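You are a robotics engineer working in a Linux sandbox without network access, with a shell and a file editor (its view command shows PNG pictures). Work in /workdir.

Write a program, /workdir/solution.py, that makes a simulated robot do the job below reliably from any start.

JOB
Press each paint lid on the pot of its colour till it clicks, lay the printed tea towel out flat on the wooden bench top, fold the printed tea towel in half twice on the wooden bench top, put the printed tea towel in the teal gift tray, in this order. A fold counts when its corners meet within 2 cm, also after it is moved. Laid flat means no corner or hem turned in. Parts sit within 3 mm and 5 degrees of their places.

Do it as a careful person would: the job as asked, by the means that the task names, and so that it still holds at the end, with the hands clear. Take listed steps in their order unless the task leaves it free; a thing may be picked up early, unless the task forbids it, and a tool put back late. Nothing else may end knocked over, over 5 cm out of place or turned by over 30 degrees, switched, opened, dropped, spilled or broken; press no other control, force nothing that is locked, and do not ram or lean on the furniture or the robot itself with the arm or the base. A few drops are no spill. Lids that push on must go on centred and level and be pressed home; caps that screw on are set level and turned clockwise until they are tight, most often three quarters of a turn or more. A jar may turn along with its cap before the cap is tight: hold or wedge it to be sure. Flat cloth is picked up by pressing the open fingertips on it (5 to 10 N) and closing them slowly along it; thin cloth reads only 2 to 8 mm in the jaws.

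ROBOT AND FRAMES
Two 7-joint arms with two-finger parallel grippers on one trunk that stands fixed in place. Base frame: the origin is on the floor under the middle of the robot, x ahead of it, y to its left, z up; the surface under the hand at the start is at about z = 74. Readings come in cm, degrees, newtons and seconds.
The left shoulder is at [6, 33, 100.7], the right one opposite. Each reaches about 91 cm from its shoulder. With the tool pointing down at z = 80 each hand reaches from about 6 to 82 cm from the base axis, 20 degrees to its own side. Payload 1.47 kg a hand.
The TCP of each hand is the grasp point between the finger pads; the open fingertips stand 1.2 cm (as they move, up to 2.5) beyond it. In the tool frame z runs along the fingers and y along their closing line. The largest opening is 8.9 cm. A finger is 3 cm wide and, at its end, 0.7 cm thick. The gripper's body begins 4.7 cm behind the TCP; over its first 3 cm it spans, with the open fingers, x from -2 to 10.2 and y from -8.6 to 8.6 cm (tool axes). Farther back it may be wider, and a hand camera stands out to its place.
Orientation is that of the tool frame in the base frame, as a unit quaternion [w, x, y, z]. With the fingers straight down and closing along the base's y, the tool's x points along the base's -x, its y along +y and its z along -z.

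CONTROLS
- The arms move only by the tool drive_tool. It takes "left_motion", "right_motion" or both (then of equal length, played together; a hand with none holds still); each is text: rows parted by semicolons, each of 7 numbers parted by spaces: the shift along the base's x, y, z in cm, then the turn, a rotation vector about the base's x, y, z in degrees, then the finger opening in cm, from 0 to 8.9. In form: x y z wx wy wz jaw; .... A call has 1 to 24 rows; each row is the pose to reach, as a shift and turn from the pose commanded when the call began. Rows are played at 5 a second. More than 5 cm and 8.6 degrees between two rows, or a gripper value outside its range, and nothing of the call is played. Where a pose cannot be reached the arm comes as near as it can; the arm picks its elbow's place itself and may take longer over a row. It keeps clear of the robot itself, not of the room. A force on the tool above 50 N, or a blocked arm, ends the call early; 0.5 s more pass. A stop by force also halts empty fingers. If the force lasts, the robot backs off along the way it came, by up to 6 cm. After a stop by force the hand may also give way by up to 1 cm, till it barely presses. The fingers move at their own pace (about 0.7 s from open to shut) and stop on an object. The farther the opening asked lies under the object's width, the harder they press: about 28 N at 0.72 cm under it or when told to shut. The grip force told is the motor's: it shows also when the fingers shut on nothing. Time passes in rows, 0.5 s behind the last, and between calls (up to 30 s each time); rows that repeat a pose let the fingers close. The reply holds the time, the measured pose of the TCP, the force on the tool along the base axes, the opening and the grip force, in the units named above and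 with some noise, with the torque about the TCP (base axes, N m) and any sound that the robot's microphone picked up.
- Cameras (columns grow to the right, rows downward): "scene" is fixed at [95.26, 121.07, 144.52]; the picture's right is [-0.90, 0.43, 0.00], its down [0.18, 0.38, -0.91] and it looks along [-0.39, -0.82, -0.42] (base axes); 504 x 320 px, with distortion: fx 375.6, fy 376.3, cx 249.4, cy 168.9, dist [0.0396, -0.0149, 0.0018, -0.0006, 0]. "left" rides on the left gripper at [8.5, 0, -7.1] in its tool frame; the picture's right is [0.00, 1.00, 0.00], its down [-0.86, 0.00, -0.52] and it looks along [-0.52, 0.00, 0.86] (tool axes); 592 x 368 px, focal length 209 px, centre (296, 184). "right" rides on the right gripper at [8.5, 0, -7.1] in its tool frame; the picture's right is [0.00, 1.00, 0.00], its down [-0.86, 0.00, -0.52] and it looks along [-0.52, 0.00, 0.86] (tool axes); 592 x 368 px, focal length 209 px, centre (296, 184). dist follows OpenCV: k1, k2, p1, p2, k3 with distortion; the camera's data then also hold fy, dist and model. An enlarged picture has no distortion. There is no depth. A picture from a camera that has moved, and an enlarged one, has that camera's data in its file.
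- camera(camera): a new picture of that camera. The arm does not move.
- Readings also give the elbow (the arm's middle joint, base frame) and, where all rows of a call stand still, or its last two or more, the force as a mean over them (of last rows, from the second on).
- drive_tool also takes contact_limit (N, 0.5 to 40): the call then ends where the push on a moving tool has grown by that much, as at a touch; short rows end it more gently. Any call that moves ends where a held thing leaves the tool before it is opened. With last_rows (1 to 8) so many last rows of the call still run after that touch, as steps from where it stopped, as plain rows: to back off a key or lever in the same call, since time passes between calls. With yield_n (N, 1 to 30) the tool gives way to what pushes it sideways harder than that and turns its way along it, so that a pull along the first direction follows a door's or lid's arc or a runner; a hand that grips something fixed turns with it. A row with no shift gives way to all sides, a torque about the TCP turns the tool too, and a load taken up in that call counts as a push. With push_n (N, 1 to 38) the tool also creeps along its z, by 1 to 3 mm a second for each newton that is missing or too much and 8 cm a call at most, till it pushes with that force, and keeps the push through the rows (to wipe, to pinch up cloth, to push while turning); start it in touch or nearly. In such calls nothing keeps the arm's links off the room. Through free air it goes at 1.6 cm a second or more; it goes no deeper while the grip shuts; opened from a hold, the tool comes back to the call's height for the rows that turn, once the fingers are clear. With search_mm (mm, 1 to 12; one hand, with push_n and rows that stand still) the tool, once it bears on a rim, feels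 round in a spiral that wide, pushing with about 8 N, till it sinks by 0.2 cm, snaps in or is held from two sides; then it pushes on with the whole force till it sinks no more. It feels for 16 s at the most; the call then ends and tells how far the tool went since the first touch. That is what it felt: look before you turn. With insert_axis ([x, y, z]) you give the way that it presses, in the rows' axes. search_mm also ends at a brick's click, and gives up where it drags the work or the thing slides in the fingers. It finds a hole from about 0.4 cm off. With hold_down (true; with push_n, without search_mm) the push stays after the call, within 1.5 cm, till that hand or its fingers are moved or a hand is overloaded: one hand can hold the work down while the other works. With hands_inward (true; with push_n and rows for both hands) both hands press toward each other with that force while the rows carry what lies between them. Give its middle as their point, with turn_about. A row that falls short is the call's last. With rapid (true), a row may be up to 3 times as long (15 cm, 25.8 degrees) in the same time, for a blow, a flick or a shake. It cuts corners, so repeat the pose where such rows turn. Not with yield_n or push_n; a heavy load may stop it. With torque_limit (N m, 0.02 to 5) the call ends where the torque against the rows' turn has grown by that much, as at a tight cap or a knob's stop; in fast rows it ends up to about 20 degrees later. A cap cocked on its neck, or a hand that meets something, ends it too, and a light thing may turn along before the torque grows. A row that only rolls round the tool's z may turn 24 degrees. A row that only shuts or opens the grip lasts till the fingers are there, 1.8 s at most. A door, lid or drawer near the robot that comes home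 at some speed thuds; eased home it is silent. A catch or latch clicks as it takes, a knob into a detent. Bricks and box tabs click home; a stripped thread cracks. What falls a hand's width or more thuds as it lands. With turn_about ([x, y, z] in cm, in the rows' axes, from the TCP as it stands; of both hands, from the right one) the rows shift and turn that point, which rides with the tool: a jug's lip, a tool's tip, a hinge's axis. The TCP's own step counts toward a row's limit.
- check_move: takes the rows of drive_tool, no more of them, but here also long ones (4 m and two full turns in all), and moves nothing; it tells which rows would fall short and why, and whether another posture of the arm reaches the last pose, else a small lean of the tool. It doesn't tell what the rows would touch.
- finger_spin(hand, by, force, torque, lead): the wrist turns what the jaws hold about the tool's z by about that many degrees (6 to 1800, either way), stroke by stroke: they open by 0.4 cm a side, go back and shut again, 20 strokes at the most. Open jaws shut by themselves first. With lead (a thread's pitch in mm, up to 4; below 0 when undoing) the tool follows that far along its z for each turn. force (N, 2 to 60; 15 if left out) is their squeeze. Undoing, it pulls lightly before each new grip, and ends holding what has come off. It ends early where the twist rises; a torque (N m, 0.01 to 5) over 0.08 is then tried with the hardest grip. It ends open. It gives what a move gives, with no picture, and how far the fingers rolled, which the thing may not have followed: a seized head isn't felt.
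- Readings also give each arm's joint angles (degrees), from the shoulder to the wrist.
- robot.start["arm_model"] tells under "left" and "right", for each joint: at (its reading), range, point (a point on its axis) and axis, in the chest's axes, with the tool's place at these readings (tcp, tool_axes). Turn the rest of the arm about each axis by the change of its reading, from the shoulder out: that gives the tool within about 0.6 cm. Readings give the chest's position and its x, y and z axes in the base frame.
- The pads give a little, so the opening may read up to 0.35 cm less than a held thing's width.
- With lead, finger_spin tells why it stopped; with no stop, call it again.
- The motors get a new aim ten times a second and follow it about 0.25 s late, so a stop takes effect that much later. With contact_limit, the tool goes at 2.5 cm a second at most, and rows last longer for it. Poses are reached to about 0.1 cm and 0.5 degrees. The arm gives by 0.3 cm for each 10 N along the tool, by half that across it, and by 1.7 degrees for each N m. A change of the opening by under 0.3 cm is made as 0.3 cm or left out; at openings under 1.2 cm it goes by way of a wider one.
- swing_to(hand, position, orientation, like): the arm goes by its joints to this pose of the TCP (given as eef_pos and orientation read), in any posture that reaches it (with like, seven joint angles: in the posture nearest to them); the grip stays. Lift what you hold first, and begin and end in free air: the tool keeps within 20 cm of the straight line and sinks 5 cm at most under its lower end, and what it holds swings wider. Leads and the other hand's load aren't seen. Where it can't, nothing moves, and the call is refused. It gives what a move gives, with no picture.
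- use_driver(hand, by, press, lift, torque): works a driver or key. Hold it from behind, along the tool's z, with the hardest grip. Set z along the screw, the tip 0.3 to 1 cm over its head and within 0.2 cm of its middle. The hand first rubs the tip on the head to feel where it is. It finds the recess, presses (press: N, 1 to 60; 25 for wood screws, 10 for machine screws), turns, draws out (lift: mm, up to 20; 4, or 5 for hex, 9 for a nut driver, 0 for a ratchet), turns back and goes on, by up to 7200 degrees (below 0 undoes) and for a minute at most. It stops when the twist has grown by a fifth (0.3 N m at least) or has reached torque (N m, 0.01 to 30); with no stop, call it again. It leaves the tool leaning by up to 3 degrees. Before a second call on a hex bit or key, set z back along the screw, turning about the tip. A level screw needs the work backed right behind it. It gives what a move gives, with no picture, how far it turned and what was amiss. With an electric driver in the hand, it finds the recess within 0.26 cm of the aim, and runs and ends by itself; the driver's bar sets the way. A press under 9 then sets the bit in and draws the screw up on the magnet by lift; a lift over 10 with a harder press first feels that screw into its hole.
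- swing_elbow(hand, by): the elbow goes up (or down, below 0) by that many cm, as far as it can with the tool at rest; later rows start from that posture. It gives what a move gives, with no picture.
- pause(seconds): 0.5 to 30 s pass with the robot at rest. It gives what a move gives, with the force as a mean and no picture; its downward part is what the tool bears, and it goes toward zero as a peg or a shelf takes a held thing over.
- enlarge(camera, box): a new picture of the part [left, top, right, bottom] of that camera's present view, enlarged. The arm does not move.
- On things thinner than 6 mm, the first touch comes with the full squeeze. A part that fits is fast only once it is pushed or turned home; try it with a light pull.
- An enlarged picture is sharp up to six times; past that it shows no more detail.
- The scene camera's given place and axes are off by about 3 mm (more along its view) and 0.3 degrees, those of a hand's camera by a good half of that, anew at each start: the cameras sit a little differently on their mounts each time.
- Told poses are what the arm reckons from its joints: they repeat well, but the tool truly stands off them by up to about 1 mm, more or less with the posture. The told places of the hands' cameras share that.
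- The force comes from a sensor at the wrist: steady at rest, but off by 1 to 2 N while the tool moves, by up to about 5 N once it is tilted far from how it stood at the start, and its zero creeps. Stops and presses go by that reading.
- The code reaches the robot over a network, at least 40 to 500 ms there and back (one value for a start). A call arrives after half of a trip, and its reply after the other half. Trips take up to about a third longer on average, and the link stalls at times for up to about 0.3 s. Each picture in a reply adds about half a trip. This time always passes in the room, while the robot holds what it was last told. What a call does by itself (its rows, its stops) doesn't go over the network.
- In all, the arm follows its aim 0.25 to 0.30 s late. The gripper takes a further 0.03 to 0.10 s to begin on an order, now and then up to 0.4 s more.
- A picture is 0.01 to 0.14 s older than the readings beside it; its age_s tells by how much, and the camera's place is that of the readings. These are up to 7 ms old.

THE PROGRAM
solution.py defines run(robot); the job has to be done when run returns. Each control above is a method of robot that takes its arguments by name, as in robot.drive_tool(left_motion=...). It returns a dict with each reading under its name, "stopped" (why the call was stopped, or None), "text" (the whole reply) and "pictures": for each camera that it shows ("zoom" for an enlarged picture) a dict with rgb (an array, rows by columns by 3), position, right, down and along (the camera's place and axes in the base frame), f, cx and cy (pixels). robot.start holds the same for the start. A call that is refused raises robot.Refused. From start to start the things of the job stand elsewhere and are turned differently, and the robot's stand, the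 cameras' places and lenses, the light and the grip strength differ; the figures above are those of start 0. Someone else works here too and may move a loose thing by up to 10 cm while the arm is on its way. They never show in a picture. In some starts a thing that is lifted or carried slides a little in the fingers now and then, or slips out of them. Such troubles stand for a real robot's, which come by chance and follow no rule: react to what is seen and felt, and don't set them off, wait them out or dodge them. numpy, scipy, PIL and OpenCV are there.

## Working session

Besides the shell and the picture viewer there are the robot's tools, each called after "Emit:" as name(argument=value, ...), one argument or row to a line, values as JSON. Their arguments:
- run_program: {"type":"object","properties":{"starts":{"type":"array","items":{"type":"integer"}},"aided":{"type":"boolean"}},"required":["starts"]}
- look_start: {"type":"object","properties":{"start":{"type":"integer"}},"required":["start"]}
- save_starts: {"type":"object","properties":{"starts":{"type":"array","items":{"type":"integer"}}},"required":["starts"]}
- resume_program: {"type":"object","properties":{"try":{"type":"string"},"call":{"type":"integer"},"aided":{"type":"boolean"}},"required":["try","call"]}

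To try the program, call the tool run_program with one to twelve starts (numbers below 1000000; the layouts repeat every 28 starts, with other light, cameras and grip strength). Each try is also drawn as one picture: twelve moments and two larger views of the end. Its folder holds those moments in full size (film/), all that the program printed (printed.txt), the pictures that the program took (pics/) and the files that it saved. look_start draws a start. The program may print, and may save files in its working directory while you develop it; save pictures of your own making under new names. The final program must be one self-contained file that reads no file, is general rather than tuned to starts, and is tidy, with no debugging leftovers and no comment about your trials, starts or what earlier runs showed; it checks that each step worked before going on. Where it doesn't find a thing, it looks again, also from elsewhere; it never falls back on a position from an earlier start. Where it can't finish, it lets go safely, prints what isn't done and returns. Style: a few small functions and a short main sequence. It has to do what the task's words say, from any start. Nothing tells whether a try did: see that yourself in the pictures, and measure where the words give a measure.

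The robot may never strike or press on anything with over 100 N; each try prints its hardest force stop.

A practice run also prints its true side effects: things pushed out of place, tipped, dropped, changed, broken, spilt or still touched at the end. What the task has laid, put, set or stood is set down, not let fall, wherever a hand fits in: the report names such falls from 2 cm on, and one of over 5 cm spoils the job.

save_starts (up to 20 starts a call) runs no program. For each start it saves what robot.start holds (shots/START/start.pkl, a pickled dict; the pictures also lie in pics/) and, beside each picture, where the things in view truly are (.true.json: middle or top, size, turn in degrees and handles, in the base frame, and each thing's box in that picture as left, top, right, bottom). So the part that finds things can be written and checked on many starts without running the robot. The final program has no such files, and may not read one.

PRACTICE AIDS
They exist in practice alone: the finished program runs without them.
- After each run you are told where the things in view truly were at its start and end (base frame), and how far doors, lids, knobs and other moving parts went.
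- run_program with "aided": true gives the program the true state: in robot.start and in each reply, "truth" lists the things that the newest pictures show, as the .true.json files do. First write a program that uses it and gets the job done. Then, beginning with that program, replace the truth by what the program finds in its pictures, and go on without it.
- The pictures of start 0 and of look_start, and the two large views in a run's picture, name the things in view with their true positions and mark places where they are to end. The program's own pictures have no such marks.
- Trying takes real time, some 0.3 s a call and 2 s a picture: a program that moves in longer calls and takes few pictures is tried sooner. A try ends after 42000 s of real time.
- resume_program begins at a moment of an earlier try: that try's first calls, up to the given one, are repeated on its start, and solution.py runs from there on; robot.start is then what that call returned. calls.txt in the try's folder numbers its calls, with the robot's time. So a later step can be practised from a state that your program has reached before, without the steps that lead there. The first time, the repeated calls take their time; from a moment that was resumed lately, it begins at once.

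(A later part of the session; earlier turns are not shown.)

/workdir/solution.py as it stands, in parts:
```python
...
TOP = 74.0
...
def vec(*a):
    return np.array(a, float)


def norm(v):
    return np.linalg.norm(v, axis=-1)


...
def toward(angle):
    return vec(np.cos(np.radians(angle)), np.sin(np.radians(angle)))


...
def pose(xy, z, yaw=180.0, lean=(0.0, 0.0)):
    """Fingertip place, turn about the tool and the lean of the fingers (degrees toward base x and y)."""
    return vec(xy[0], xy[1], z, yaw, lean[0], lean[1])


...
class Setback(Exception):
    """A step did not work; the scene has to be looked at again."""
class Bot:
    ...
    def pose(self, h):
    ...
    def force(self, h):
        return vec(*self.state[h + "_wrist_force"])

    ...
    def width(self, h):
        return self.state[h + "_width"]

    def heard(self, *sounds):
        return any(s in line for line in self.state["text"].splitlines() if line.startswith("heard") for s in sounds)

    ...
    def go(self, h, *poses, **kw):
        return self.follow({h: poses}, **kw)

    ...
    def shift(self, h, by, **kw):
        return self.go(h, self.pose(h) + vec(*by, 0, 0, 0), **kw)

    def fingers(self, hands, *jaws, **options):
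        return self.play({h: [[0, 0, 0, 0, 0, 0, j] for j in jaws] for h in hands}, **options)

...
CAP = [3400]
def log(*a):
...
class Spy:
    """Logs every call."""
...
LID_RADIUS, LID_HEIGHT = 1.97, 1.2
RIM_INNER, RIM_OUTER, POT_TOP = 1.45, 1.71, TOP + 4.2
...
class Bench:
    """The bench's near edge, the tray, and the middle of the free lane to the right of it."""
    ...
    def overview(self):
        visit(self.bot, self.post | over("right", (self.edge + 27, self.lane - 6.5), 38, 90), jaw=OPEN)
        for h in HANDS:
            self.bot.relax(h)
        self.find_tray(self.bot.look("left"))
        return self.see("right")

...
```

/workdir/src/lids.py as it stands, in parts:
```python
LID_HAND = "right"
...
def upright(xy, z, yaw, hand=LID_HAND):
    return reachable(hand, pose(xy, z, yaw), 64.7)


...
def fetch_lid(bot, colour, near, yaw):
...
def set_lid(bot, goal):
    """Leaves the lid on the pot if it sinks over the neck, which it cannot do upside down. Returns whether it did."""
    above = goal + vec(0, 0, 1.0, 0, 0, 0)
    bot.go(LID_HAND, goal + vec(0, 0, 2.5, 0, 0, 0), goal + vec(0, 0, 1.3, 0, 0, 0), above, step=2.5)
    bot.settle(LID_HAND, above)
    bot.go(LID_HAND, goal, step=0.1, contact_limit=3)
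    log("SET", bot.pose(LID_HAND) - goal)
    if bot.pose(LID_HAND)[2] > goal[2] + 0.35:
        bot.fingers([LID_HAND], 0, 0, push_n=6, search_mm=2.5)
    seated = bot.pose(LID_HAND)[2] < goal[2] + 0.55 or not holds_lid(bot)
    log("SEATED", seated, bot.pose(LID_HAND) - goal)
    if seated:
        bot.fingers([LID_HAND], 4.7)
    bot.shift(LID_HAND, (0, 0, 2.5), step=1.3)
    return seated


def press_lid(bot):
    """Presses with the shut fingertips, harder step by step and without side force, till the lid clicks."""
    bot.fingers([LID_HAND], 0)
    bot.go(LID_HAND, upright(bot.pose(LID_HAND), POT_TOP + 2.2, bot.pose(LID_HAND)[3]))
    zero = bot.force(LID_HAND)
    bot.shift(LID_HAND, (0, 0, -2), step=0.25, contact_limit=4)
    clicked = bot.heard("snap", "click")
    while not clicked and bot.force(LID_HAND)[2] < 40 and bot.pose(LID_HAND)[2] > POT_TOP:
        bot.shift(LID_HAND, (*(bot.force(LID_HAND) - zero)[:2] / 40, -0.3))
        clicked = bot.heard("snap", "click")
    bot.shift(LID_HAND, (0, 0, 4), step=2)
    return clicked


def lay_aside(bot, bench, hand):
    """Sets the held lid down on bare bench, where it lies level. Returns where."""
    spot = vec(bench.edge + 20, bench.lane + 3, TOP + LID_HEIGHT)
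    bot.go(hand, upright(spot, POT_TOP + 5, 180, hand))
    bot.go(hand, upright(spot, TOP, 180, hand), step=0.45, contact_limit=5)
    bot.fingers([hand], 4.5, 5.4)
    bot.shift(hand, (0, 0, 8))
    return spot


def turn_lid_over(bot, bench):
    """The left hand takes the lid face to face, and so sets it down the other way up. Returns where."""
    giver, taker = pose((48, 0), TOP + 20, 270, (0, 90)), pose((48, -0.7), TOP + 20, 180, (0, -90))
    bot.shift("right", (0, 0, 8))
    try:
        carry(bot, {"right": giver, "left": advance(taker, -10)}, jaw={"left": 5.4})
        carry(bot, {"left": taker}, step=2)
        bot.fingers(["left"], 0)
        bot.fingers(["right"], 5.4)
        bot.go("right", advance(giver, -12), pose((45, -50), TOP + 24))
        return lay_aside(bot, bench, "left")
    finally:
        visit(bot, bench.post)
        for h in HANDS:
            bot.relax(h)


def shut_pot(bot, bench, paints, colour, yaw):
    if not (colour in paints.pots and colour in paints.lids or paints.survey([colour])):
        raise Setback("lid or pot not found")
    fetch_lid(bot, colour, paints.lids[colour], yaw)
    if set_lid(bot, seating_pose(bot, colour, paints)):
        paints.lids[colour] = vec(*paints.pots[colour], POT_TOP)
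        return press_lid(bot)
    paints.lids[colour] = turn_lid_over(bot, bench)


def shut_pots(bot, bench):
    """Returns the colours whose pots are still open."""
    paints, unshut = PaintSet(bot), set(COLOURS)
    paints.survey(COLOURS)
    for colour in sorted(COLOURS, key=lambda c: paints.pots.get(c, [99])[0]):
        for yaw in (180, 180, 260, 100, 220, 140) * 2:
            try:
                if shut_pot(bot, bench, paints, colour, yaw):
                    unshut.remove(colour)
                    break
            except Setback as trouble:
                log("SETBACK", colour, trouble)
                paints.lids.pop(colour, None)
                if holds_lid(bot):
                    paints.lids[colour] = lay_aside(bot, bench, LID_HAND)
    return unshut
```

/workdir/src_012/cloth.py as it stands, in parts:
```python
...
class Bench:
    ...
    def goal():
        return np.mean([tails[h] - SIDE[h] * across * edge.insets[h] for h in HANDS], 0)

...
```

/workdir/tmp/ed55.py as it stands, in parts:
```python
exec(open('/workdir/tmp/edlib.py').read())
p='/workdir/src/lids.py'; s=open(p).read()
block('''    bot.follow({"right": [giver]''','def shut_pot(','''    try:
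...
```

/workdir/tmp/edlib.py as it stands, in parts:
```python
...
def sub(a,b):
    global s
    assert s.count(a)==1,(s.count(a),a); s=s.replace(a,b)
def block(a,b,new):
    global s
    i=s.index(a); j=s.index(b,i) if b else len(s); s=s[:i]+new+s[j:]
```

```bash
cd /workdir; grep -n -m1 -B8 -A12 "left the tool" runs/054_start625/log.txt | sed -e "s/'size': \[[^]]*\], //; s/'name': //" | cut -c1-200; grep "LIDFIT orange" runs/054_start625/log.txt | sed -e "s/'size': \[[^]]*\], //; s/'name': //"| cut -c1-200; grep "LIDFIT orange" runs/054_start639/log.txt | sed -e "s/'size': \[[^]]*\], //; s/'name': //"| cut -c1-200
```

```text
187-#156 [402] t=346.2  r n=4 [41.77, -76.2, 82.67, 180.0, 0.34, 0.23] F[0.0, -0.1, 0.3] w5.36 j7=-45 |   
188-#157 [403] PIC 14 right [176, 115, 416, 264] [[66.6, 32.2, 74.1], [59.4, 30.4, 74.1], [64.2, 27.1, 74.8], [65.2, 31.4, 75.3]] 0.21 80.3
189-LIDFIT orange [41.58, -76.3, 74.94, -1.55, 0.24] 0.8100000023841858 {'orange paint lid', 'centre': [41.6, -76.2, 74.6], 'yaw': -25.0, 'tilt': 0, 'foot_top_z': [74.0, 75.2]}
190-#158 [404] t=348.0  r n=1 [41.5, -76.3, 79.93, 179.89, -0.23, -0.23] F[-0.6, 0.0, -0.4] w5.36 j7=-45 |   
191-#159 [407] t=351.7  r n=14 [41.59, -76.32, 74.08, 179.89, 0.0, 0.34] F[-0.7, -0.1, -0.1] w5.36 j7=-43 | {'contact_limit': 3.5}  
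192-#160 [408] t=352.7  r n=1 [41.57, -76.28, 74.56, 179.89, 0.0, 0.34] F[-0.9, 0.2, -0.4] w5.36 j7=-43 |   
193-#161 [409] t=354.1  r n=1 [41.61, -76.31, 74.63, 179.89, 0.0, 0.34] F[-0.5, -0.1, 1.0] w3.95 j7=-43 |   
194-#162 [411] t=355.6  r n=3 [41.53, -76.22, 80.61, 179.89, 0.23, 0.11] F[-0.7, -0.1, -0.7] w3.95 j7=-45 |   
195:#163 [414] t=357.8  r n=6 [58.32, -58.74, 85.19, 179.54, -0.12, -0.11] F[-0.5, -0.2, -0.3] w0.00 j7=-19 |  stopped in row 6 (right hand): the held thing left the tool; the commanded pose is now th
196-SETBACK orange the lid slipped out
197-#164 [415] t=359.6  r n=1 [58.3, -58.77, 87.97, 179.54, -0.12, -0.11] F[-0.8, 0.2, -0.2] w0.00 j7=-19 |   
198-#165 [417] t=361.6  r n=6 [59.93, -46.1, 109.83, 179.89, -0.0, -0.23] F[-0.8, 0.1, -0.6] w0.00 j7=-9 |   
199-#166 [417] PIC 15 right [[66.6, 32.2, 74.1], [59.4, 30.4, 74.1], [64.2, 27.1, 74.8], [65.2, 31.4, 75.3]] 0.21 80.3
200-#167 [420] t=364.4  r n=1 [59.96, -45.95, 110.03, 180.11, 0.11, 0.0] F[-0.6, 0.0, -0.4] w0.00 j7=-9 |   
201-#168 [422] t=367.1  r n=9 [44.99, -67.99, 108.01, 250.3, 0.09, 0.07] F[-0.5, 0.3, -0.2] w0.00 j7=-110 |   
202-#169 [423] PIC 16 right [[66.6, 32.2, 74.1], [59.4, 30.4, 74.1], [64.2, 27.1, 74.8], [65.2, 31.4, 75.3]] 0.21 80.3
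203-#170 [424] t=369.0  r n=1 [44.98, -68.01, 108.01, 250.05, 0.0, 0.0] F[-0.5, 0.1, 0.1] w0.00 j7=-110 |   
204-#171 [426] t=371.8  r n=10 [44.99, -24.97, 107.94, 250.05, -0.03, -0.16] F[-0.4, -0.1, -0.6] w0.00 j7=-72 |   
205-#172 [428] PIC 17 right [[66.6, 32.2, 74.1], [59.4, 30.4, 74.1], [64.2, 27.1, 74.8], [65.2, 31.4, 75.3]] 0.21 80.3
206-#173 [429] t=373.7  r n=1 [45.01, -25.03, 108.01, 250.05, 0.0, 0.0] F[-0.6, 0.0, -0.3] w0.00 j7=-72 |   
207-#174 [433] t=378.4  r n=19 [50.04, -55.03, 100.01, 99.82, 0.0, 0.0] F[-0.5, -0.1, 0.1] w0.00 j7=56 |   
LIDFIT orange [41.58, -76.3, 74.94, -1.55, 0.24] 0.8100000023841858 {'orange paint lid', 'centre': [41.6, -76.2, 74.6], 'yaw': -25.0, 'tilt': 0, 'foot_top_z': [74.0, 75.2]}
LIDFIT orange [56.44, -57.87, 75.19, -6.48, -0.4] 0.5699999928474426 {'orange paint lid', 'centre': [54.3, -60.4, 78.0], 'yaw': -138.0, 'tilt': 116, 'foot_top_z': [75.2, 80.9]}
LIDFIT orange [56.25, -43.79, 75.68, -20.77, 1.2] 0.8100000023841858 {'orange paint lid', 'centre': [56.1, -43.9, 75.4], 'yaw': -118.0, 'tilt': 26, 'foot_top_z': [73.7, 77.2]}
LIDFIT orange [50.94, 1.2, 74.73, -1.24, 0.03] 0.75 {'orange paint lid', 'centre': [51.0, 1.1, 74.6], 'yaw': -117.0, 'tilt': 0, 'foot_top_z': [74.0, 75.2]}
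LIDFIT orange [51.42, 1.22, 74.74, 1.17, -1.2] 0.7300000190734863 {'orange paint lid', 'centre': [51.5, 1.2, 74.6], 'yaw': 26.0, 'tilt': 180, 'foot_top_z': [74.0, 75.2]}
LIDFIT orange [65.72, -40.5, 77.41, -16.85, 7.7] 0.550000011920929 {'orange paint lid', 'centre': [65.6, -40.8, 77.8], 'yaw': 5.0, 'tilt': 139, 'foot_top_z': [75.4, 80.1]}
LIDFIT orange [65.53, -40.86, 77.62, 21.36, 34.16] 0.5199999809265137 {'orange paint lid', 'centre': [65.6, -40.8, 77.8], 'yaw': 5.0, 'tilt': 139, 'foot_top_z': [75.4, 80.1]}
LIDFIT orange [64.97, -40.12, 76.38, 20.97, 33.46] 0.6000000238418579 {'orange paint lid', 'centre': [65.6, -40.8, 77.8], 'yaw': 4.0, 'tilt': 140, 'foot_top_z': [75.4, 80.1]}
LIDFIT orange [65.17, -40.78, 76.96, 18.38, 32.14] 0.550000011920929 {'orange paint lid', 'centre': [65.6, -40.8, 77.8], 'yaw': 4.0, 'tilt': 140, 'foot_top_z': [75.4, 80.1]}
LIDFIT orange [66.76, -38.37, 75.23, -1.4, 16.35] 0.4699999988079071 {'orange paint lid', 'centre': [65.6, -40.8, 77.8], 'yaw': 5.0, 'tilt': 140, 'foot_top_z': [75.4, 80.1]}
LIDFIT orange [66.93, -41.5, 71.48, -17.92, -15.39] 0.6899999976158142 {'orange paint lid', 'centre': [65.6, -40.8, 77.7], 'yaw': 5.0, 'tilt': 140, 'foot_top_z': [75.4, 80.1]}
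LIDFIT orange [65.8, -40.53, 77.19, -12.9, 9.05] 0.46000000834465027 {'orange paint lid', 'centre': [65.7, -40.9, 77.8], 'yaw': 9.0, 'tilt': 139, 'foot_top_z': [75.6, 79.9]}
LIDFIT orange [66.85, -39.03, 74.94, -8.01, 5.11] 0.5899999737739563 {'orange paint lid', 'centre': [65.7, -40.9, 77.8], 'yaw': 9.0, 'tilt': 139, 'foot_top_z': [75.6, 79.9]}
LIDFIT orange [64.88, -39.97, 75.78, -5.91, 0.64] 0.5 {'orange paint lid', 'centre': [65.6, -40.9, 77.8], 'yaw': 12.0, 'tilt': 138, 'foot_top_z': [75.4, 80.1]}
```

```bash
cd /workdir; ls runs/054_start625/pics | grep png | sed -n 18,40p | tr '\n' ' '; ls runs/054_start639/pics | grep png | sed -n 16,34p | tr '\n' ' '; cat tools/im.py
```

```text
189_zoom.png 199_right.png 202_right.png 206_right.png 209_right.png 212_right.png 215_right.png 219_right.png 222_right.png 225_right.png 229_right.png 232_right.png 235_right.png 238_right.png 242_right.png 245_right.png 248_right.png 251_right.png 255_right.png 258_right.png 261_right.png 264_right.png 267_right.png 138_zoom.png 146_zoom.png 174_zoom.png 181_right.png 183_zoom.png 190_right.png 193_right.png 196_right.png 200_right.png 203_right.png 207_zoom.png 213_right.png 215_zoom.png 222_right.png 225_right.png 229_right.png 231_zoom.png 237_right.png 241_right.png # im.py cols scale RUN_startS:callnum,callnum[@l,t,r,b] ... -> tmp/a.png
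import sys,glob; sys.path.insert(0,'/workdir/tools')
from common import *
ims=[];lab=[]
for a in sys.argv[3:]:
    a,*box=a.split('@'); d,ns=a.split(':')
    for n in ns.split(','):
        f=glob.glob(f'/workdir/runs/{d}/pics/{int(n):03d}_*.png')[0]
        im=cv2.imread(f)
        if box:
            l,t,r,b=map(int,box[0].split(',')); im=im[t:b,l:r]
        ims.append(im); lab.append(d[4:]+':'+n)
h=max(i.shape[0] for i in ims); w=max(i.shape[1] for i in ims)
ims=[cv2.resize(i,(w,h)) for i in ims]
mont(ims,int(sys.argv[1]),'/workdir/tmp/a.png',lab,float(sys.argv[2]))
```

```bash
cd /workdir; python tools/im.py 3 0.9 054_start625:199,202,206,209 054_start639:181,183
```

```text
(no output)
```

View /workdir/tmp/a.png

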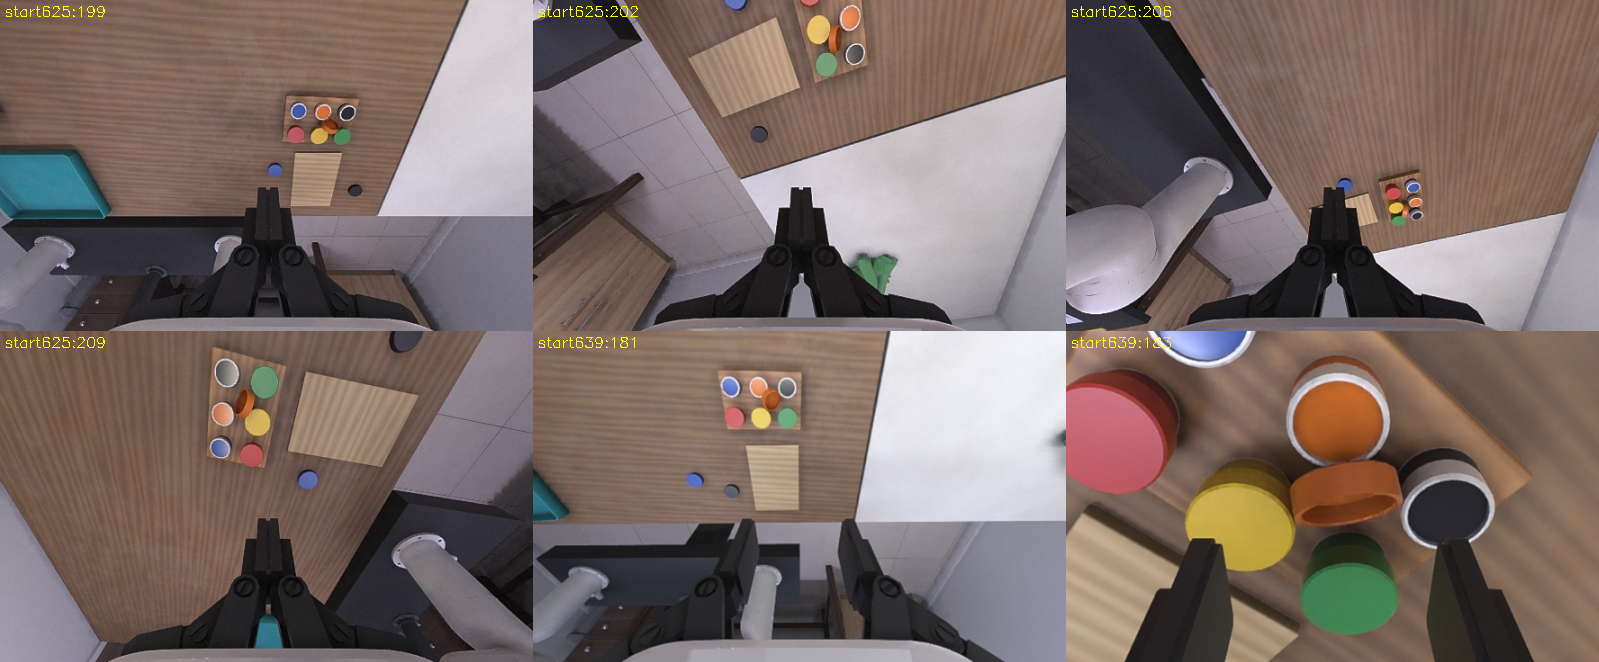

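```bash
cd /workdir; cat > tmp/ed56.py <<'E'
exec(open('/workdir/tmp/edlib.py').read())
p='/workdir/src/lids.py'; s=open(p).read()
sub("goal[2] + 0.55 or","goal[2] + 0.6 or")
block("def press_lid(","    clicked = bot.heard(\"snap\", \"click\")\n    while",'''def lies_low(bot, pot):
    """Sets the shut fingertips on the lid, so that they meet its wall if it lies upside down. Returns whether it lies low enough."""
    yaw = bot.pose(LID_HAND)[3]
    bot.fingers([LID_HAND], 0)
    bot.go(LID_HAND, upright(pot + 0.6 * toward(yaw), POT_TOP + 2.2, yaw))
    bot.shift(LID_HAND, (0, 0, -2), step=0.25, contact_limit=4)
    return bot.pose(LID_HAND)[2] < POT_TOP + 0.85


def press_lid(bot):
    """Presses harder step by step, and without side force, till the lid clicks."""
    zero = bot.force(LID_HAND)
''')
block("def lay_aside(","def turn_lid_over(",'''def lay_aside(bot, bench, hand, lean=0):
    """Sets the held lid down on bare bench, where it lies level. Returns where."""
    spot = vec(bench.edge + 20, bench.lane + 3, TOP + LID_HEIGHT)
    above, down = (upright(spot, z, 180, hand) + vec(0, 0, 0, 0, 0, lean) for z in (POT_TOP + 5, TOP))
    bot.go(hand, above)
    bot.go(hand, down, step=0.45, contact_limit=5)
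    bot.fingers([hand], 4.5, 5.4)
    bot.shift(hand, (0, 0, 8))
    return spot


def fish_for_lid(bot, bench, paints, yaw):
    """A lid that fell among the pots stands wedged between four of them; it is pulled out and set down aslant, so that it topples."""
    for a, b in itertools.combinations(paints.pots.values(), 2):
        if 6.6 < norm(a - b) < 8.6:
            bot.shift(LID_HAND, (0, 0, max(0, POT_TOP + 5 - bot.pose(LID_HAND)[2])))
            bot.go(LID_HAND, upright((a + b) / 2, POT_TOP + 5, yaw), jaw=6)
            bot.go(LID_HAND, upright((a + b) / 2, POT_TOP + 0.7, yaw), step=0.45, contact_limit=3.5)
            bot.fingers([LID_HAND], 0)
            bot.shift(LID_HAND, (0, 0, 5), step=2)
            log("FISHED", bot.width(LID_HAND))
            if bot.width(LID_HAND) > 0.6:
                lay_aside(bot, bench, LID_HAND, 25)
                return


''')
sub('''        paints.lids[colour] = vec(*paints.pots[colour], POT_TOP)
        return press_lid(bot)
''','''        paints.lids[colour] = vec(*paints.pots[colour], POT_TOP)
        if lies_low(bot, paints.pots[colour]):
            return press_lid(bot)
        bot.shift(LID_HAND, (0, 0, 4), step=2)
        fetch_lid(bot, colour, paints.lids[colour] + (0, 0, 0.6), paints.yaw())
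''')
sub('''        for yaw in (180, 180, 260, 100, 220, 140) * 2:
''','''        for turn, yaw in enumerate((180, 180, 260, 100, 220, 140) * 2):
''')
sub('''                    paints.lids[colour] = lay_aside(bot, bench, LID_HAND)
''','''                    paints.lids[colour] = lay_aside(bot, bench, LID_HAND)
                elif turn % 2:
                    fish_for_lid(bot, bench, paints, yaw)
''')
open(p,'w').write(s)
E
python tmp/ed56.py
cat > src/e32.py <<'E'


_set_lid, _count = set_lid, [0]
_seating = seating_pose
P = {}


def seating_pose(bot, colour, paints):
    P["p"] = paints
    return _seating(bot, colour, paints)


def set_lid(bot, goal):
    _count[0] += 1
    if _count[0] == 1 + START % 5:
        if START % 3 == 0:
            log("FORCED FLIP")
            P["lenient"] = True
            return False
        log("FORCED DROP")
        pots = list(P["p"].pots.values())
        gaps = [(a + b) / 2 for a, b in itertools.combinations(pots, 2) if 6.6 < norm(a - b) < 8.6]
        gap = min(gaps, key=lambda g: norm(g - goal[:2]))
        bot.go("right", upright(gap + np.random.default_rng(START).uniform(-1.1, 1.1, 2), 81 + 4 * (START % 2), 180))
        bot.fingers(["right"], 5.4)
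        raise Setback("forced drop")
    if P.pop("lenient", False):
        if not _set_lid(bot, goal):
            bot.shift("right", (0, 0, -2.45))
            bot.fingers(["right"], 4.7)
            bot.shift("right", (0, 0, 2.5))
        return True
    return _set_lid(bot, goal)


def run(robot):
    try:
        CAP[0] = 1300
        bot = Bot(Spy(robot))
        bench = Bench(bot)
        log("BENCH", bench.edge, bench.lane)
        log("LIDS", shut_pots(bot, bench), _time.time() - bot.robot.t0)
        bench.overview()
    except Exception:
        log(_tb.format_exc())
E
sh tools/mk.sh e32; python -c "exec(open('solution.py').read())"; sed -n '/^def set_lid/,/^def lay_aside/p' src/lids.py
```

```text
def set_lid(bot, goal):
    """Leaves the lid on the pot if it sinks over the neck, which it cannot do upside down. Returns whether it did."""
    above = goal + vec(0, 0, 1.0, 0, 0, 0)
    bot.go(LID_HAND, goal + vec(0, 0, 2.5, 0, 0, 0), goal + vec(0, 0, 1.3, 0, 0, 0), above, step=2.5)
    bot.settle(LID_HAND, above)
    bot.go(LID_HAND, goal, step=0.1, contact_limit=3)
    log("SET", bot.pose(LID_HAND) - goal)
    if bot.pose(LID_HAND)[2] > goal[2] + 0.35:
        bot.fingers([LID_HAND], 0, 0, push_n=6, search_mm=2.5)
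    seated = bot.pose(LID_HAND)[2] < goal[2] + 0.6 or not holds_lid(bot)
    log("SEATED", seated, bot.pose(LID_HAND) - goal)
    if seated:
        bot.fingers([LID_HAND], 4.7)
    bot.shift(LID_HAND, (0, 0, 2.5), step=1.3)
    return seated


def lies_low(bot, pot):
    """Sets the shut fingertips on the lid, so that they meet its wall if it lies upside down. Returns whether it lies low enough."""
    yaw = bot.pose(LID_HAND)[3]
    bot.fingers([LID_HAND], 0)
    bot.go(LID_HAND, upright(pot + 0.6 * toward(yaw), POT_TOP + 2.2, yaw))
    bot.shift(LID_HAND, (0, 0, -2), step=0.25, contact_limit=4)
    return bot.pose(LID_HAND)[2] < POT_TOP + 0.85


def press_lid(bot):
    """Presses harder step by step, and without side force, till the lid clicks."""
    zero = bot.force(LID_HAND)
    clicked = bot.heard("snap", "click")
    while not clicked and bot.force(LID_HAND)[2] < 40 and bot.pose(LID_HAND)[2] > POT_TOP:
        bot.shift(LID_HAND, (*(bot.force(LID_HAND) - zero)[:2] / 40, -0.3))
        clicked = bot.heard("snap", "click")
    bot.shift(LID_HAND, (0, 0, 4), step=2)
    return clicked


def lay_aside(bot, bench, hand, lean=0):
```

Emit:
run_program(
  starts=[600,601,602,603,604,605,606,607,608,610,611,613],
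  aided=true,
)

```text
start 600: the program ran to its end; ended at 494 s after 227 calls; force stops 1, the hardest at 58 N; side effects: none; picture: runs/055_start600/film.png
truly, at the start (base frame, cm): red paint lid middle [27.5, -51.0, 74.6], turned 132.0 degrees; yellow paint lid middle [41.5, -16.6, 74.6], turned -153.0 degrees; green paint lid middle [35.0, -50.6, 74.6], turned -86.0 degrees; blue paint lid middle [58.1, -55.2, 74.6], turned -26.0 degrees; orange paint lid middle [36.7, -25.0, 74.6], turned -79.0 degrees; black paint lid middle [23.6, -43.7, 74.6], turned -62.0 degrees; printed tea towel middle [62.9, 39.2, 76.0], its own corners [[65.7, 46.7, 74.1], [58.7, 44.1, 74.1], [63.8, 41.3, 74.8], [64.3, 45.7, 75.2]], 21% lying open; wooden bench top top [62.3, -2.8, 74.0], turned 90.0 degrees; towel tray top [36.1, 35.8, 74.4], turned -88.0 degrees; teal gift tray middle [36.1, 35.8, 75.7], turned -88.0 degrees; lid board middle [36.3, -39.8, 74.4], turned -90.0 degrees; paint set middle [55.3, -38.8, 76.1], turned -90.0 degrees
truly, at the end (base frame, cm): red paint lid middle [52.1, -32.7, 78.0], turned -163.0 degrees; yellow paint lid middle [51.9, -38.1, 78.0], turned -157.0 degrees; green paint lid middle [51.6, -43.5, 78.0], turned -85.0 degrees; blue paint lid middle [57.5, -33.0, 78.0], turned -28.0 degrees; orange paint lid middle [57.3, -38.4, 78.0], turned -82.0 degrees; black paint lid middle [57.0, -43.8, 78.0], turned -64.0 degrees; printed tea towel middle [62.9, 39.2, 76.0], its own corners [[65.7, 46.7, 74.1], [58.7, 44.1, 74.1], [63.8, 41.3, 74.8], [64.3, 45.7, 75.2]], 21% lying open; wooden bench top top [62.3, -2.8, 74.0], turned 90.0 degrees; towel tray top [36.1, 35.8, 74.4], turned -88.0 degrees

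start 601: the program ran to its end; ended at 1121 s after 590 calls; force stops 0; side effects: none; picture: runs/055_start601/film.png
truly, at the start (base frame, cm): red paint lid middle [44.7, -54.8, 74.6], turned -45.0 degrees; yellow paint lid middle [22.2, -28.8, 74.6], turned -169.0 degrees; green paint lid middle [29.9, -46.0, 75.5], turned -41.0 degrees; blue paint lid middle [31.4, -27.4, 74.6], turned 94.0 degrees; orange paint lid middle [29.6, -53.0, 74.6], turned 85.0 degrees; black paint lid middle [32.6, -37.2, 75.5], turned -173.0 degrees; printed tea towel middle [63.6, 40.9, 76.0], its own corners [[66.8, 48.2, 74.1], [59.8, 46.1, 74.1], [64.6, 43.0, 74.8], [65.5, 47.3, 75.3]], 21% lying open; wooden bench top top [62.3, -2.8, 74.0], turned 90.0 degrees; towel tray top [36.1, 39.4, 74.4], turned -94.0 degrees; paint set middle [55.3, -38.8, 76.1], turned -90.0 degrees; teal gift tray middle [36.1, 39.4, 75.7], turned -94.0 degrees; lid board middle [36.3, -39.8, 74.4], turned -90.0 degrees
truly, at the end (base frame, cm): red paint lid middle [41.4, 3.5, 78.0], turned 14.0 degrees; yellow paint lid middle [48.5, -1.1, 76.6], turned 89.0 degrees; green paint lid middle [48.1, -5.0, 78.0], turned 56.0 degrees; blue paint lid middle [45.7, 6.8, 78.0], turned 133.0 degrees; orange paint lid middle [49.0, 2.6, 78.0], turned 123.0 degrees; black paint lid middle [52.3, -1.7, 78.0], turned -95.0 degrees; printed tea towel middle [63.6, 40.9, 76.0], its own corners [[66.8, 48.2, 74.1], [59.8, 46.1, 74.1], [64.6, 43.0, 74.8], [65.5, 47.3, 75.3]], 21% lying open; wooden bench top top [62.3, -2.8, 74.0], turned 90.0 degrees; towel tray top [36.1, 39.4, 74.4], turned -94.0 degrees; paint set middle [46.9, 0.9, 76.1], turned -52.0 degrees

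start 602: the program ran to its end; ended at 732 s after 430 calls; force stops 0; side effects: none; picture: runs/055_start602/film.png
truly, at the start (base frame, cm): red paint lid middle [55.4, -65.6, 74.6], turned 168.0 degrees; yellow paint lid middle [35.7, -57.3, 75.1], turned 109.0 degrees; green paint lid middle [57.7, -32.3, 74.6], turned -61.0 degrees; blue paint lid middle [41.2, -65.5, 74.6], turned 101.0 degrees; orange paint lid middle [49.9, -51.9, 75.5], turned -170.0 degrees; black paint lid middle [43.3, -54.2, 75.5], turned 84.0 degrees; printed tea towel middle [74.0, 37.8, 76.0], its own corners [[79.3, 43.8, 74.1], [71.9, 43.9, 74.1], [75.6, 39.5, 74.8], [77.7, 43.4, 75.2]], 21% lying open; wooden bench top top [72.3, -12.8, 74.0], turned 90.0 degrees; towel tray top [45.8, 28.3, 74.4], turned -90.0 degrees; paint set middle [65.3, -48.8, 76.1], turned -90.0 degrees; lid board middle [46.3, -49.8, 74.4], turned -90.0 degrees; teal gift tray middle [45.8, 28.3, 75.7], turned -90.0 degrees
truly, at the end (base frame, cm): red paint lid middle [62.6, -43.3, 78.0], turned 168.0 degrees; yellow paint lid middle [62.6, -48.7, 78.0], turned 65.0 degrees; green paint lid middle [65.4, -51.4, 76.6], turned -175.0 degrees; blue paint lid middle [68.0, -43.3, 78.0], turned 101.0 degrees; orange paint lid middle [68.0, -48.7, 78.0], turned -170.0 degrees; black paint lid middle [68.0, -54.1, 78.0], turned 176.0 degrees; printed tea towel middle [74.0, 37.8, 76.0], its own corners [[79.3, 43.8, 74.1], [71.9, 43.9, 74.1], [75.6, 39.5, 74.8], [77.7, 43.4, 75.2]], 21% lying open; wooden bench top top [72.3, -12.8, 74.0], turned 90.0 degrees; towel tray top [45.8, 28.3, 74.4], turned -90.0 degrees; teal gift tray middle [45.8, 28.3, 75.7], turned -90.0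 degrees

start 603: the program ran to its end; ended at 432 s after 277 calls; force stops 0; side effects: none; picture: runs/055_start603/film.png
truly, at the start (base frame, cm): red paint lid middle [41.8, -10.6, 74.6], turned 68.0 degrees; yellow paint lid middle [41.8, -30.1, 75.5], turned 25.0 degrees; green paint lid middle [31.5, -47.5, 74.6], turned 105.0 degrees; blue paint lid middle [47.7, -38.9, 75.5], turned -3.0 degrees; orange paint lid middle [42.7, -49.3, 74.6], turned 27.0 degrees; black paint lid middle [29.0, -29.9, 74.6], turned 145.0 degrees; printed tea towel middle [70.8, 49.2, 76.0], its own corners [[76.7, 54.6, 74.1], [69.4, 55.4, 74.1], [72.6, 50.6, 74.8], [75.1, 54.3, 75.3]], 21% lying open; wooden bench top top [67.3, 2.2, 74.0], turned 90.0 degrees; towel tray top [41.2, 42.2, 74.4], turned -91.0 degrees; teal gift tray middle [41.2, 42.2, 75.7], turned -91.0 degrees; lid board middle [40.6, -34.1, 74.4], turned -94.0 degrees; paint set middle [60.3, -33.8, 76.1], turned -90.0 degrees
truly, at the end (base frame, cm): red paint lid middle [57.7, -28.4, 78.0], turned 67.0 degrees; yellow paint lid middle [57.6, -33.8, 78.0], turned -56.0 degrees; green paint lid middle [57.5, -39.2, 78.0], turned 104.0 degrees; blue paint lid middle [63.1, -28.5, 78.0], turned -25.0 degrees; orange paint lid middle [63.0, -33.9, 78.0], turned 126.0 degrees; black paint lid middle [62.9, -39.3, 78.0], turned 154.0 degrees; printed tea towel middle [70.8, 49.2, 76.0], its own corners [[76.7, 54.6, 74.1], [69.4, 55.4, 74.1], [72.6, 50.6, 74.8], [75.1, 54.3, 75.3]], 21% lying open; wooden bench top top [67.3, 2.2, 74.0], turned 90.0 degrees; towel tray top [41.2, 42.2, 74.4], turned -91.0 degrees; teal gift tray middle [41.2, 42.2, 75.7], turned -91.0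 degrees

start 604: the program ran to its end; ended at 311 s after 198 calls; force stops 0; side effects: none; picture: runs/055_start604/film.png
truly, at the start (base frame, cm): red paint lid middle [52.1, -76.2, 74.6], turned 10.0 degrees; yellow paint lid middle [28.2, -48.8, 74.6], turned -120.0 degrees; green paint lid middle [40.3, -75.3, 74.6], turned 84.0 degrees; blue paint lid middle [46.7, -35.4, 74.6], turned -14.0 degrees; orange paint lid middle [49.6, -69.5, 74.6], turned 5.0 degrees; black paint lid middle [30.3, -62.5, 75.1], turned -96.0 degrees; printed tea towel middle [69.5, 24.6, 76.0], its own corners [[74.9, 30.4, 74.1], [67.6, 30.7, 74.1], [71.1, 26.2, 74.8], [73.4, 30.0, 75.3]], 21% lying open; wooden bench top top [67.3, -22.8, 74.0], turned 90.0 degrees; towel tray top [40.2, 18.8, 74.4], turned -86.0 degrees; teal gift tray middle [40.2, 18.8, 75.7], turned -86.0 degrees; lid board middle [41.3, -59.8, 74.4], turned -90.0 degrees
truly, at the end (base frame, cm): red paint lid middle [58.0, -53.0, 78.0], turned 7.0 degrees; yellow paint lid middle [57.7, -58.4, 78.0], turned -122.0 degrees; green paint lid middle [57.4, -63.8, 78.0], turned 84.0 degrees; blue paint lid middle [63.4, -53.3, 78.0], turned -83.0 degrees; orange paint lid middle [63.1, -58.7, 78.0], turned 45.0 degrees; black paint lid middle [62.8, -64.0, 78.0], turned -86.0 degrees; printed tea towel middle [69.5, 24.6, 76.0], its own corners [[74.9, 30.4, 74.1], [67.6, 30.7, 74.1], [71.1, 26.2, 74.8], [73.4, 30.0, 75.3]], 21% lying open; wooden bench top top [67.3, -22.8, 74.0], turned 90.0 degrees; towel tray top [40.2, 18.8, 74.4], turned -86.0 degrees; teal gift tray middle [40.2, 18.8, 75.7], turned -86.0 degrees

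start 605: the program ran to its end; ended at 893 s after 475 calls; force stops 0; side effects: none; picture: runs/055_start605/film.png
truly, at the start (base frame, cm): red paint lid middle [46.5, -63.8, 74.6], turned 91.0 degrees; yellow paint lid middle [54.8, -34.4, 74.6], turned 13.0 degrees; green paint lid middle [41.7, -49.5, 75.5], turned 5.0 degrees; blue paint lid middle [39.5, -66.6, 74.6], turned 21.0 degrees; orange paint lid middle [54.1, -48.9, 75.5], turned -141.0 degrees; black paint lid middle [50.1, -57.7, 75.1], turned -10.0 degrees; printed tea towel middle [73.4, 36.8, 76.0], its own corners [[78.1, 43.3, 74.1], [70.7, 42.7, 74.1], [74.8, 38.6, 74.8], [76.6, 42.7, 75.3]], 21% lying open; wooden bench top top [72.3, -12.8, 74.0], turned 90.0 degrees; towel tray top [45.5, 26.9, 74.4], turned -93.0 degrees; teal gift tray middle [45.5, 26.9, 75.7], turned -93.0 degrees; lid board middle [46.3, -49.8, 74.4], turned -90.0 degrees
truly, at the end (base frame, cm): red paint lid middle [65.3, -45.9, 76.6], turned 35.0 degrees; yellow paint lid middle [62.5, -48.6, 78.0], turned 14.0 degrees; green paint lid middle [62.5, -54.0, 78.0], turned 5.0 degrees; blue paint lid middle [67.9, -43.2, 78.0], turned 17.0 degrees; orange paint lid middle [67.9, -48.6, 78.0], turned -139.0 degrees; black paint lid middle [67.9, -54.0, 78.0], turned 99.0 degrees; printed tea towel middle [73.4, 36.8, 76.0], its own corners [[78.1, 43.3, 74.1], [70.7, 42.7, 74.1], [74.8, 38.6, 74.8], [76.6, 42.7, 75.3]], 21% lying open; wooden bench top top [72.3, -12.8, 74.0], turned 90.0 degrees; towel tray top [45.5, 26.9, 74.4], turned -93.0 degrees; teal gift tray middle [45.5, 26.9, 75.7], turned -93.0 degrees

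start 606: the program ran to its end; ended at 500 s after 250 calls; force stops 0; side effects: none; picture: runs/055_start606/film.png
truly, at the start (base frame, cm): red paint lid middle [53.4, -44.2, 74.6], turned -120.0 degrees; yellow paint lid middle [51.8, -64.5, 75.5], turned -77.0 degrees; green paint lid middle [36.7, -58.8, 75.1], turned 150.0 degrees; blue paint lid middle [39.2, -77.7, 74.6], turned -121.0 degrees; orange paint lid middle [45.3, -69.0, 75.5], turned -90.0 degrees; black paint lid middle [53.3, -81.5, 74.6], turned -90.0 degrees; printed tea towel middle [72.6, 19.2, 76.0], its own corners [[79.5, 23.2, 74.1], [72.5, 25.7, 74.1], [74.6, 20.3, 74.8], [77.9, 23.3, 75.2]], 21% lying open; wooden bench top top [72.3, -27.8, 74.0], turned 90.0 degrees; towel tray top [46.3, 12.8, 74.4], turned -94.0 degrees; teal gift tray middle [46.3, 12.8, 75.7], turned -94.0 degrees; lid board middle [46.3, -64.8, 74.4], turned -90.0 degrees
truly, at the end (base frame, cm): red paint lid middle [62.6, -57.1, 78.0], turned -118.0 degrees; yellow paint lid middle [62.8, -62.5, 78.0], turned -127.0 degrees; green paint lid middle [63.0, -67.9, 78.0], turned -166.0 degrees; blue paint lid middle [68.0, -56.9, 78.0], turned -119.0 degrees; orange paint lid middle [68.2, -62.2, 78.0], turned -90.0 degrees; black paint lid middle [68.4, -67.6, 78.0], turned -89.0 degrees; printed tea towel middle [72.6, 19.2, 76.0], its own corners [[79.5, 23.2, 74.1], [72.5, 25.7, 74.1], [74.6, 20.3, 74.8], [77.9, 23.3, 75.2]], 21% lying open; wooden bench top top [72.3, -27.8, 74.0], turned 90.0 degrees; towel tray top [46.3, 12.8, 74.4], turned -94.0 degrees

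start 607: the program ran to its end; ended at 622 s after 386 calls; force stops 0; side effects: none; picture: runs/055_start607/film.png
truly, at the start (base frame, cm): red paint lid middle [46.3, -76.1, 74.6], turned 106.0 degrees; yellow paint lid middle [54.7, -57.6, 75.5], turned 90.0 degrees; green paint lid middle [50.7, -40.5, 74.6], turned -174.0 degrees; blue paint lid middle [32.6, -57.3, 74.6], turned 56.0 degrees; orange paint lid middle [54.8, -74.5, 74.6], turned 47.0 degrees; black paint lid middle [43.4, -41.0, 74.6], turned 154.0 degrees; printed tea towel middle [73.8, 23.8, 76.0], its own corners [[77.4, 30.9, 74.1], [70.2, 29.2, 74.1], [75.0, 25.8, 74.8], [76.0, 30.1, 75.2]], 21% lying open; wooden bench top top [72.3, -22.8, 74.0], turned 90.0 degrees; towel tray top [45.0, 17.9, 74.4], turned -92.0 degrees; teal gift tray middle [45.0, 17.9, 75.7], turned -92.0 degrees
truly, at the end (base frame, cm): red paint lid middle [62.3, -53.9, 78.0], turned 124.0 degrees; yellow paint lid middle [64.0, -59.0, 78.0], turned 95.0 degrees; green paint lid middle [67.5, -60.9, 77.5], turned -75.0 degrees; blue paint lid middle [67.4, -52.2, 78.0], turned 63.0 degrees; orange paint lid middle [69.1, -57.3, 78.0], turned 113.0 degrees; black paint lid middle [70.8, -62.4, 78.0], turned 173.0 degrees; printed tea towel middle [73.8, 23.8, 76.0], its own corners [[77.4, 30.9, 74.1], [70.2, 29.2, 74.1], [75.0, 25.8, 74.8], [76.0, 30.1, 75.2]], 21% lying open; wooden bench top top [72.3, -22.8, 74.0], turned 90.0 degrees; towel tray top [45.0, 17.9, 74.4], turned -92.0 degrees; teal gift tray middle [45.0, 17.9, 75.7], turned -92.0 degrees

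start 608: the program ran to its end; ended at 686 s after 369 calls; force stops 0; side effects: none; picture: runs/055_start608/film.png
truly, at the start (base frame, cm): red paint lid middle [38.6, -46.7, 75.5], turned 157.0 degrees; yellow paint lid middle [27.2, -64.2, 74.6], turned 158.0 degrees; green paint lid middle [45.4, -44.8, 75.3], turned 11.0 degrees; blue paint lid middle [43.3, -54.0, 75.5], turned 9.0 degrees; orange paint lid middle [26.3, -47.2, 75.3], turned -168.0 degrees; black paint lid middle [23.5, -57.1, 74.6], turned -3.0 degrees; printed tea towel middle [62.5, 30.0, 76.0], its own corners [[67.8, 36.0, 74.1], [60.4, 36.1, 74.1], [64.1, 31.7, 74.8], [66.2, 35.6, 75.3]], 21% lying open; wooden bench top top [62.3, -12.8, 74.0], turned 90.0 degrees; towel tray top [34.6, 30.4, 74.4], turned -91.0 degrees; teal gift tray middle [34.6, 30.4, 75.7], turned -91.0 degrees; lid board middle [36.3, -49.8, 74.4], turned -90.0 degrees; paint set middle [55.3, -48.8, 76.1], turned -90.0 degrees
truly, at the end (base frame, cm): red paint lid middle [56.0, -41.7, 78.0], turned 81.0 degrees; yellow paint lid middle [54.5, -46.9, 78.1], turned 140.0 degrees; green paint lid middle [52.9, -52.1, 78.0], turned 13.0 degrees; blue paint lid middle [61.2, -43.3, 78.0], turned -18.0 degrees; orange paint lid middle [56.4, -50.3, 76.6], turned -164.0 degrees; black paint lid middle [58.1, -53.6, 78.0], turned -4.0 degrees; printed tea towel middle [62.5, 30.0, 76.0], its own corners [[67.8, 36.0, 74.1], [60.4, 36.1, 74.1], [64.1, 31.7, 74.8], [66.2, 35.6, 75.3]], 21% lying open; wooden bench top top [62.3, -12.8, 74.0], turned 90.0 degrees; towel tray top [34.6, 30.4, 74.4], turned -91.0 degrees

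start 610: the program ran to its end; ended at 713 s after 378 calls; force stops 0; side effects: none; picture: runs/055_start610/film.png
truly, at the start (base frame, cm): red paint lid middle [32.7, -32.3, 74.6], turned -4.0 degrees; yellow paint lid middle [44.1, -52.4, 75.4], turned -175.0 degrees; green paint lid middle [33.8, -39.4, 74.6], turned -77.0 degrees; blue paint lid middle [41.9, -67.6, 74.6], turned 10.0 degrees; orange paint lid middle [49.4, -62.6, 74.6], turned 48.0 degrees; black paint lid middle [31.0, -55.7, 75.5], turned -68.0 degrees; printed tea towel middle [62.6, 34.8, 76.0], its own corners [[69.5, 38.8, 74.1], [62.5, 41.3, 74.1], [64.6, 35.9, 74.8], [67.9, 38.9, 75.3]], 21% lying open; wooden bench top top [62.3, -12.8, 74.0], turned 90.0 degrees; towel tray top [35.1, 28.1, 74.4], turned -94.0 degrees; lid board middle [34.0, -50.7, 74.4], turned -85.0 degrees; teal gift tray middle [35.1, 28.1, 75.7], turned -94.0 degrees; paint set middle [55.3, -48.8, 76.1], turned -90.0 degrees
truly, at the end (base frame, cm): red paint lid middle [55.4, -44.3, 76.6], turned 24.0 degrees; yellow paint lid middle [52.7, -47.1, 78.0], turned -175.0 degrees; green paint lid middle [52.9, -52.5, 78.0], turned -77.0 degrees; blue paint lid middle [57.9, -41.5, 78.0], turned 11.0 degrees; orange paint lid middle [58.1, -46.9, 78.0], turned 47.0 degrees; black paint lid middle [58.3, -52.3, 78.0], turned -74.0 degrees; printed tea towel middle [62.6, 34.8, 76.0], its own corners [[69.5, 38.8, 74.1], [62.5, 41.3, 74.1], [64.6, 35.9, 74.8], [67.9, 38.9, 75.3]], 21% lying open; wooden bench top top [62.3, -12.8, 74.0], turned 90.0 degrees; towel tray top [35.1, 28.1, 74.4], turned -94.0 degrees

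start 611: the program ran to its end; ended at 863 s after 464 calls; force stops 0; side effects: none; picture: runs/055_start611/film.png
truly, at the start (base frame, cm): red paint lid middle [34.1, -30.6, 74.6], turned -122.0 degrees; yellow paint lid middle [61.5, -52.7, 74.6], turned 114.0 degrees; green paint lid middle [35.0, -50.6, 74.6], turned 73.0 degrees; blue paint lid middle [46.6, -18.7, 74.6], turned -142.0 degrees; orange paint lid middle [56.1, -43.9, 75.4], turned -118.0 degrees; black paint lid middle [43.1, -27.7, 74.6], turned 113.0 degrees; printed tea towel middle [73.0, 44.3, 76.0], its own corners [[79.6, 48.8, 74.1], [72.4, 50.7, 74.1], [74.9, 45.4, 74.8], [77.9, 48.8, 75.3]], 21% lying open; wooden bench top top [72.3, -2.8, 74.0], turned 90.0 degrees; towel tray top [46.0, 36.8, 74.4], turned -87.0 degrees; teal gift tray middle [46.0, 36.8, 75.7], turned -87.0 degrees; lid board middle [46.3, -39.8, 74.4], turned -90.0 degrees; paint set middle [65.3, -38.8, 76.1], turned -90.0 degrees
truly, at the end (base frame, cm): red paint lid middle [62.3, -32.8, 78.0], turned -121.0 degrees; yellow paint lid middle [65.1, -40.9, 76.6], turned 168.0 degrees; green paint lid middle [62.4, -43.6, 78.0], turned 73.0 degrees; blue paint lid middle [67.7, -32.7, 78.0], turned -141.0 degrees; orange paint lid middle [67.7, -38.1, 78.0], turned -85.0 degrees; black paint lid middle [67.8, -43.5, 78.0], turned 113.0 degrees; printed tea towel middle [73.0, 44.3, 76.0], its own corners [[79.6, 48.8, 74.1], [72.4, 50.7, 74.1], [74.9, 45.4, 74.8], [77.9, 48.8, 75.3]], 21% lying open; wooden bench top top [72.3, -2.8, 74.0], turned 90.0 degrees; towel tray top [46.0, 36.8, 74.4], turned -87.0 degrees; teal gift tray middle [46.0, 36.8, 75.7], turned -87.0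 degrees

start 613: the program ran to its end; ended at 1202 s after 662 calls; force stops 0; side effects: none; picture: runs/055_start613/film.png
truly, at the start (base frame, cm): red paint lid middle [54.8, -43.3, 75.5], turned -3.0 degrees; yellow paint lid middle [40.5, -25.8, 74.6], turned -162.0 degrees; green paint lid middle [47.1, -43.0, 75.5], turned 147.0 degrees; blue paint lid middle [49.1, -54.5, 74.6], turned -170.0 degrees; orange paint lid middle [41.4, -56.8, 74.6], turned 84.0 degrees; black paint lid middle [40.7, -46.7, 75.3], turned 82.0 degrees; printed tea towel middle [76.2, 46.7, 76.0], its own corners [[81.1, 53.0, 74.1], [73.7, 52.6, 74.1], [77.7, 48.5, 74.8], [79.5, 52.5, 75.3]], 21% lying open; wooden bench top top [72.3, -2.8, 74.0], turned 90.0 degrees; towel tray top [44.9, 37.5, 74.4], turned -88.0 degrees; teal gift tray middle [44.9, 37.5, 75.7], turned -88.0 degrees; lid board middle [46.3, -39.8, 74.4], turned -90.0 degrees
truly, at the end (base frame, cm): red paint lid middle [62.3, -33.7, 78.1], turned -3.0 degrees; yellow paint lid middle [62.4, -39.1, 78.0], turned -161.0 degrees; green paint lid middle [62.5, -44.5, 78.0], turned 88.0 degrees; blue paint lid middle [67.7, -33.6, 78.0], turned -169.0 degrees; orange paint lid middle [47.4, 11.1, 74.6], turned -53.0 degrees; black paint lid middle [51.6, 1.7, 74.6], turned 4.0 degrees; printed tea towel middle [76.2, 46.7, 76.0], its own corners [[81.1, 53.0, 74.1], [73.7, 52.6, 74.1], [77.7, 48.5, 74.8], [79.5, 52.5, 75.3]], 21% lying open; wooden bench top top [72.3, -2.8, 74.0], turned 90.0 degrees; towel tray top [44.9, 37.5, 74.4], turned -88.0 degrees; teal gift tray middle [44.9, 37.5, 75.7], turned -88.0 degrees
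```

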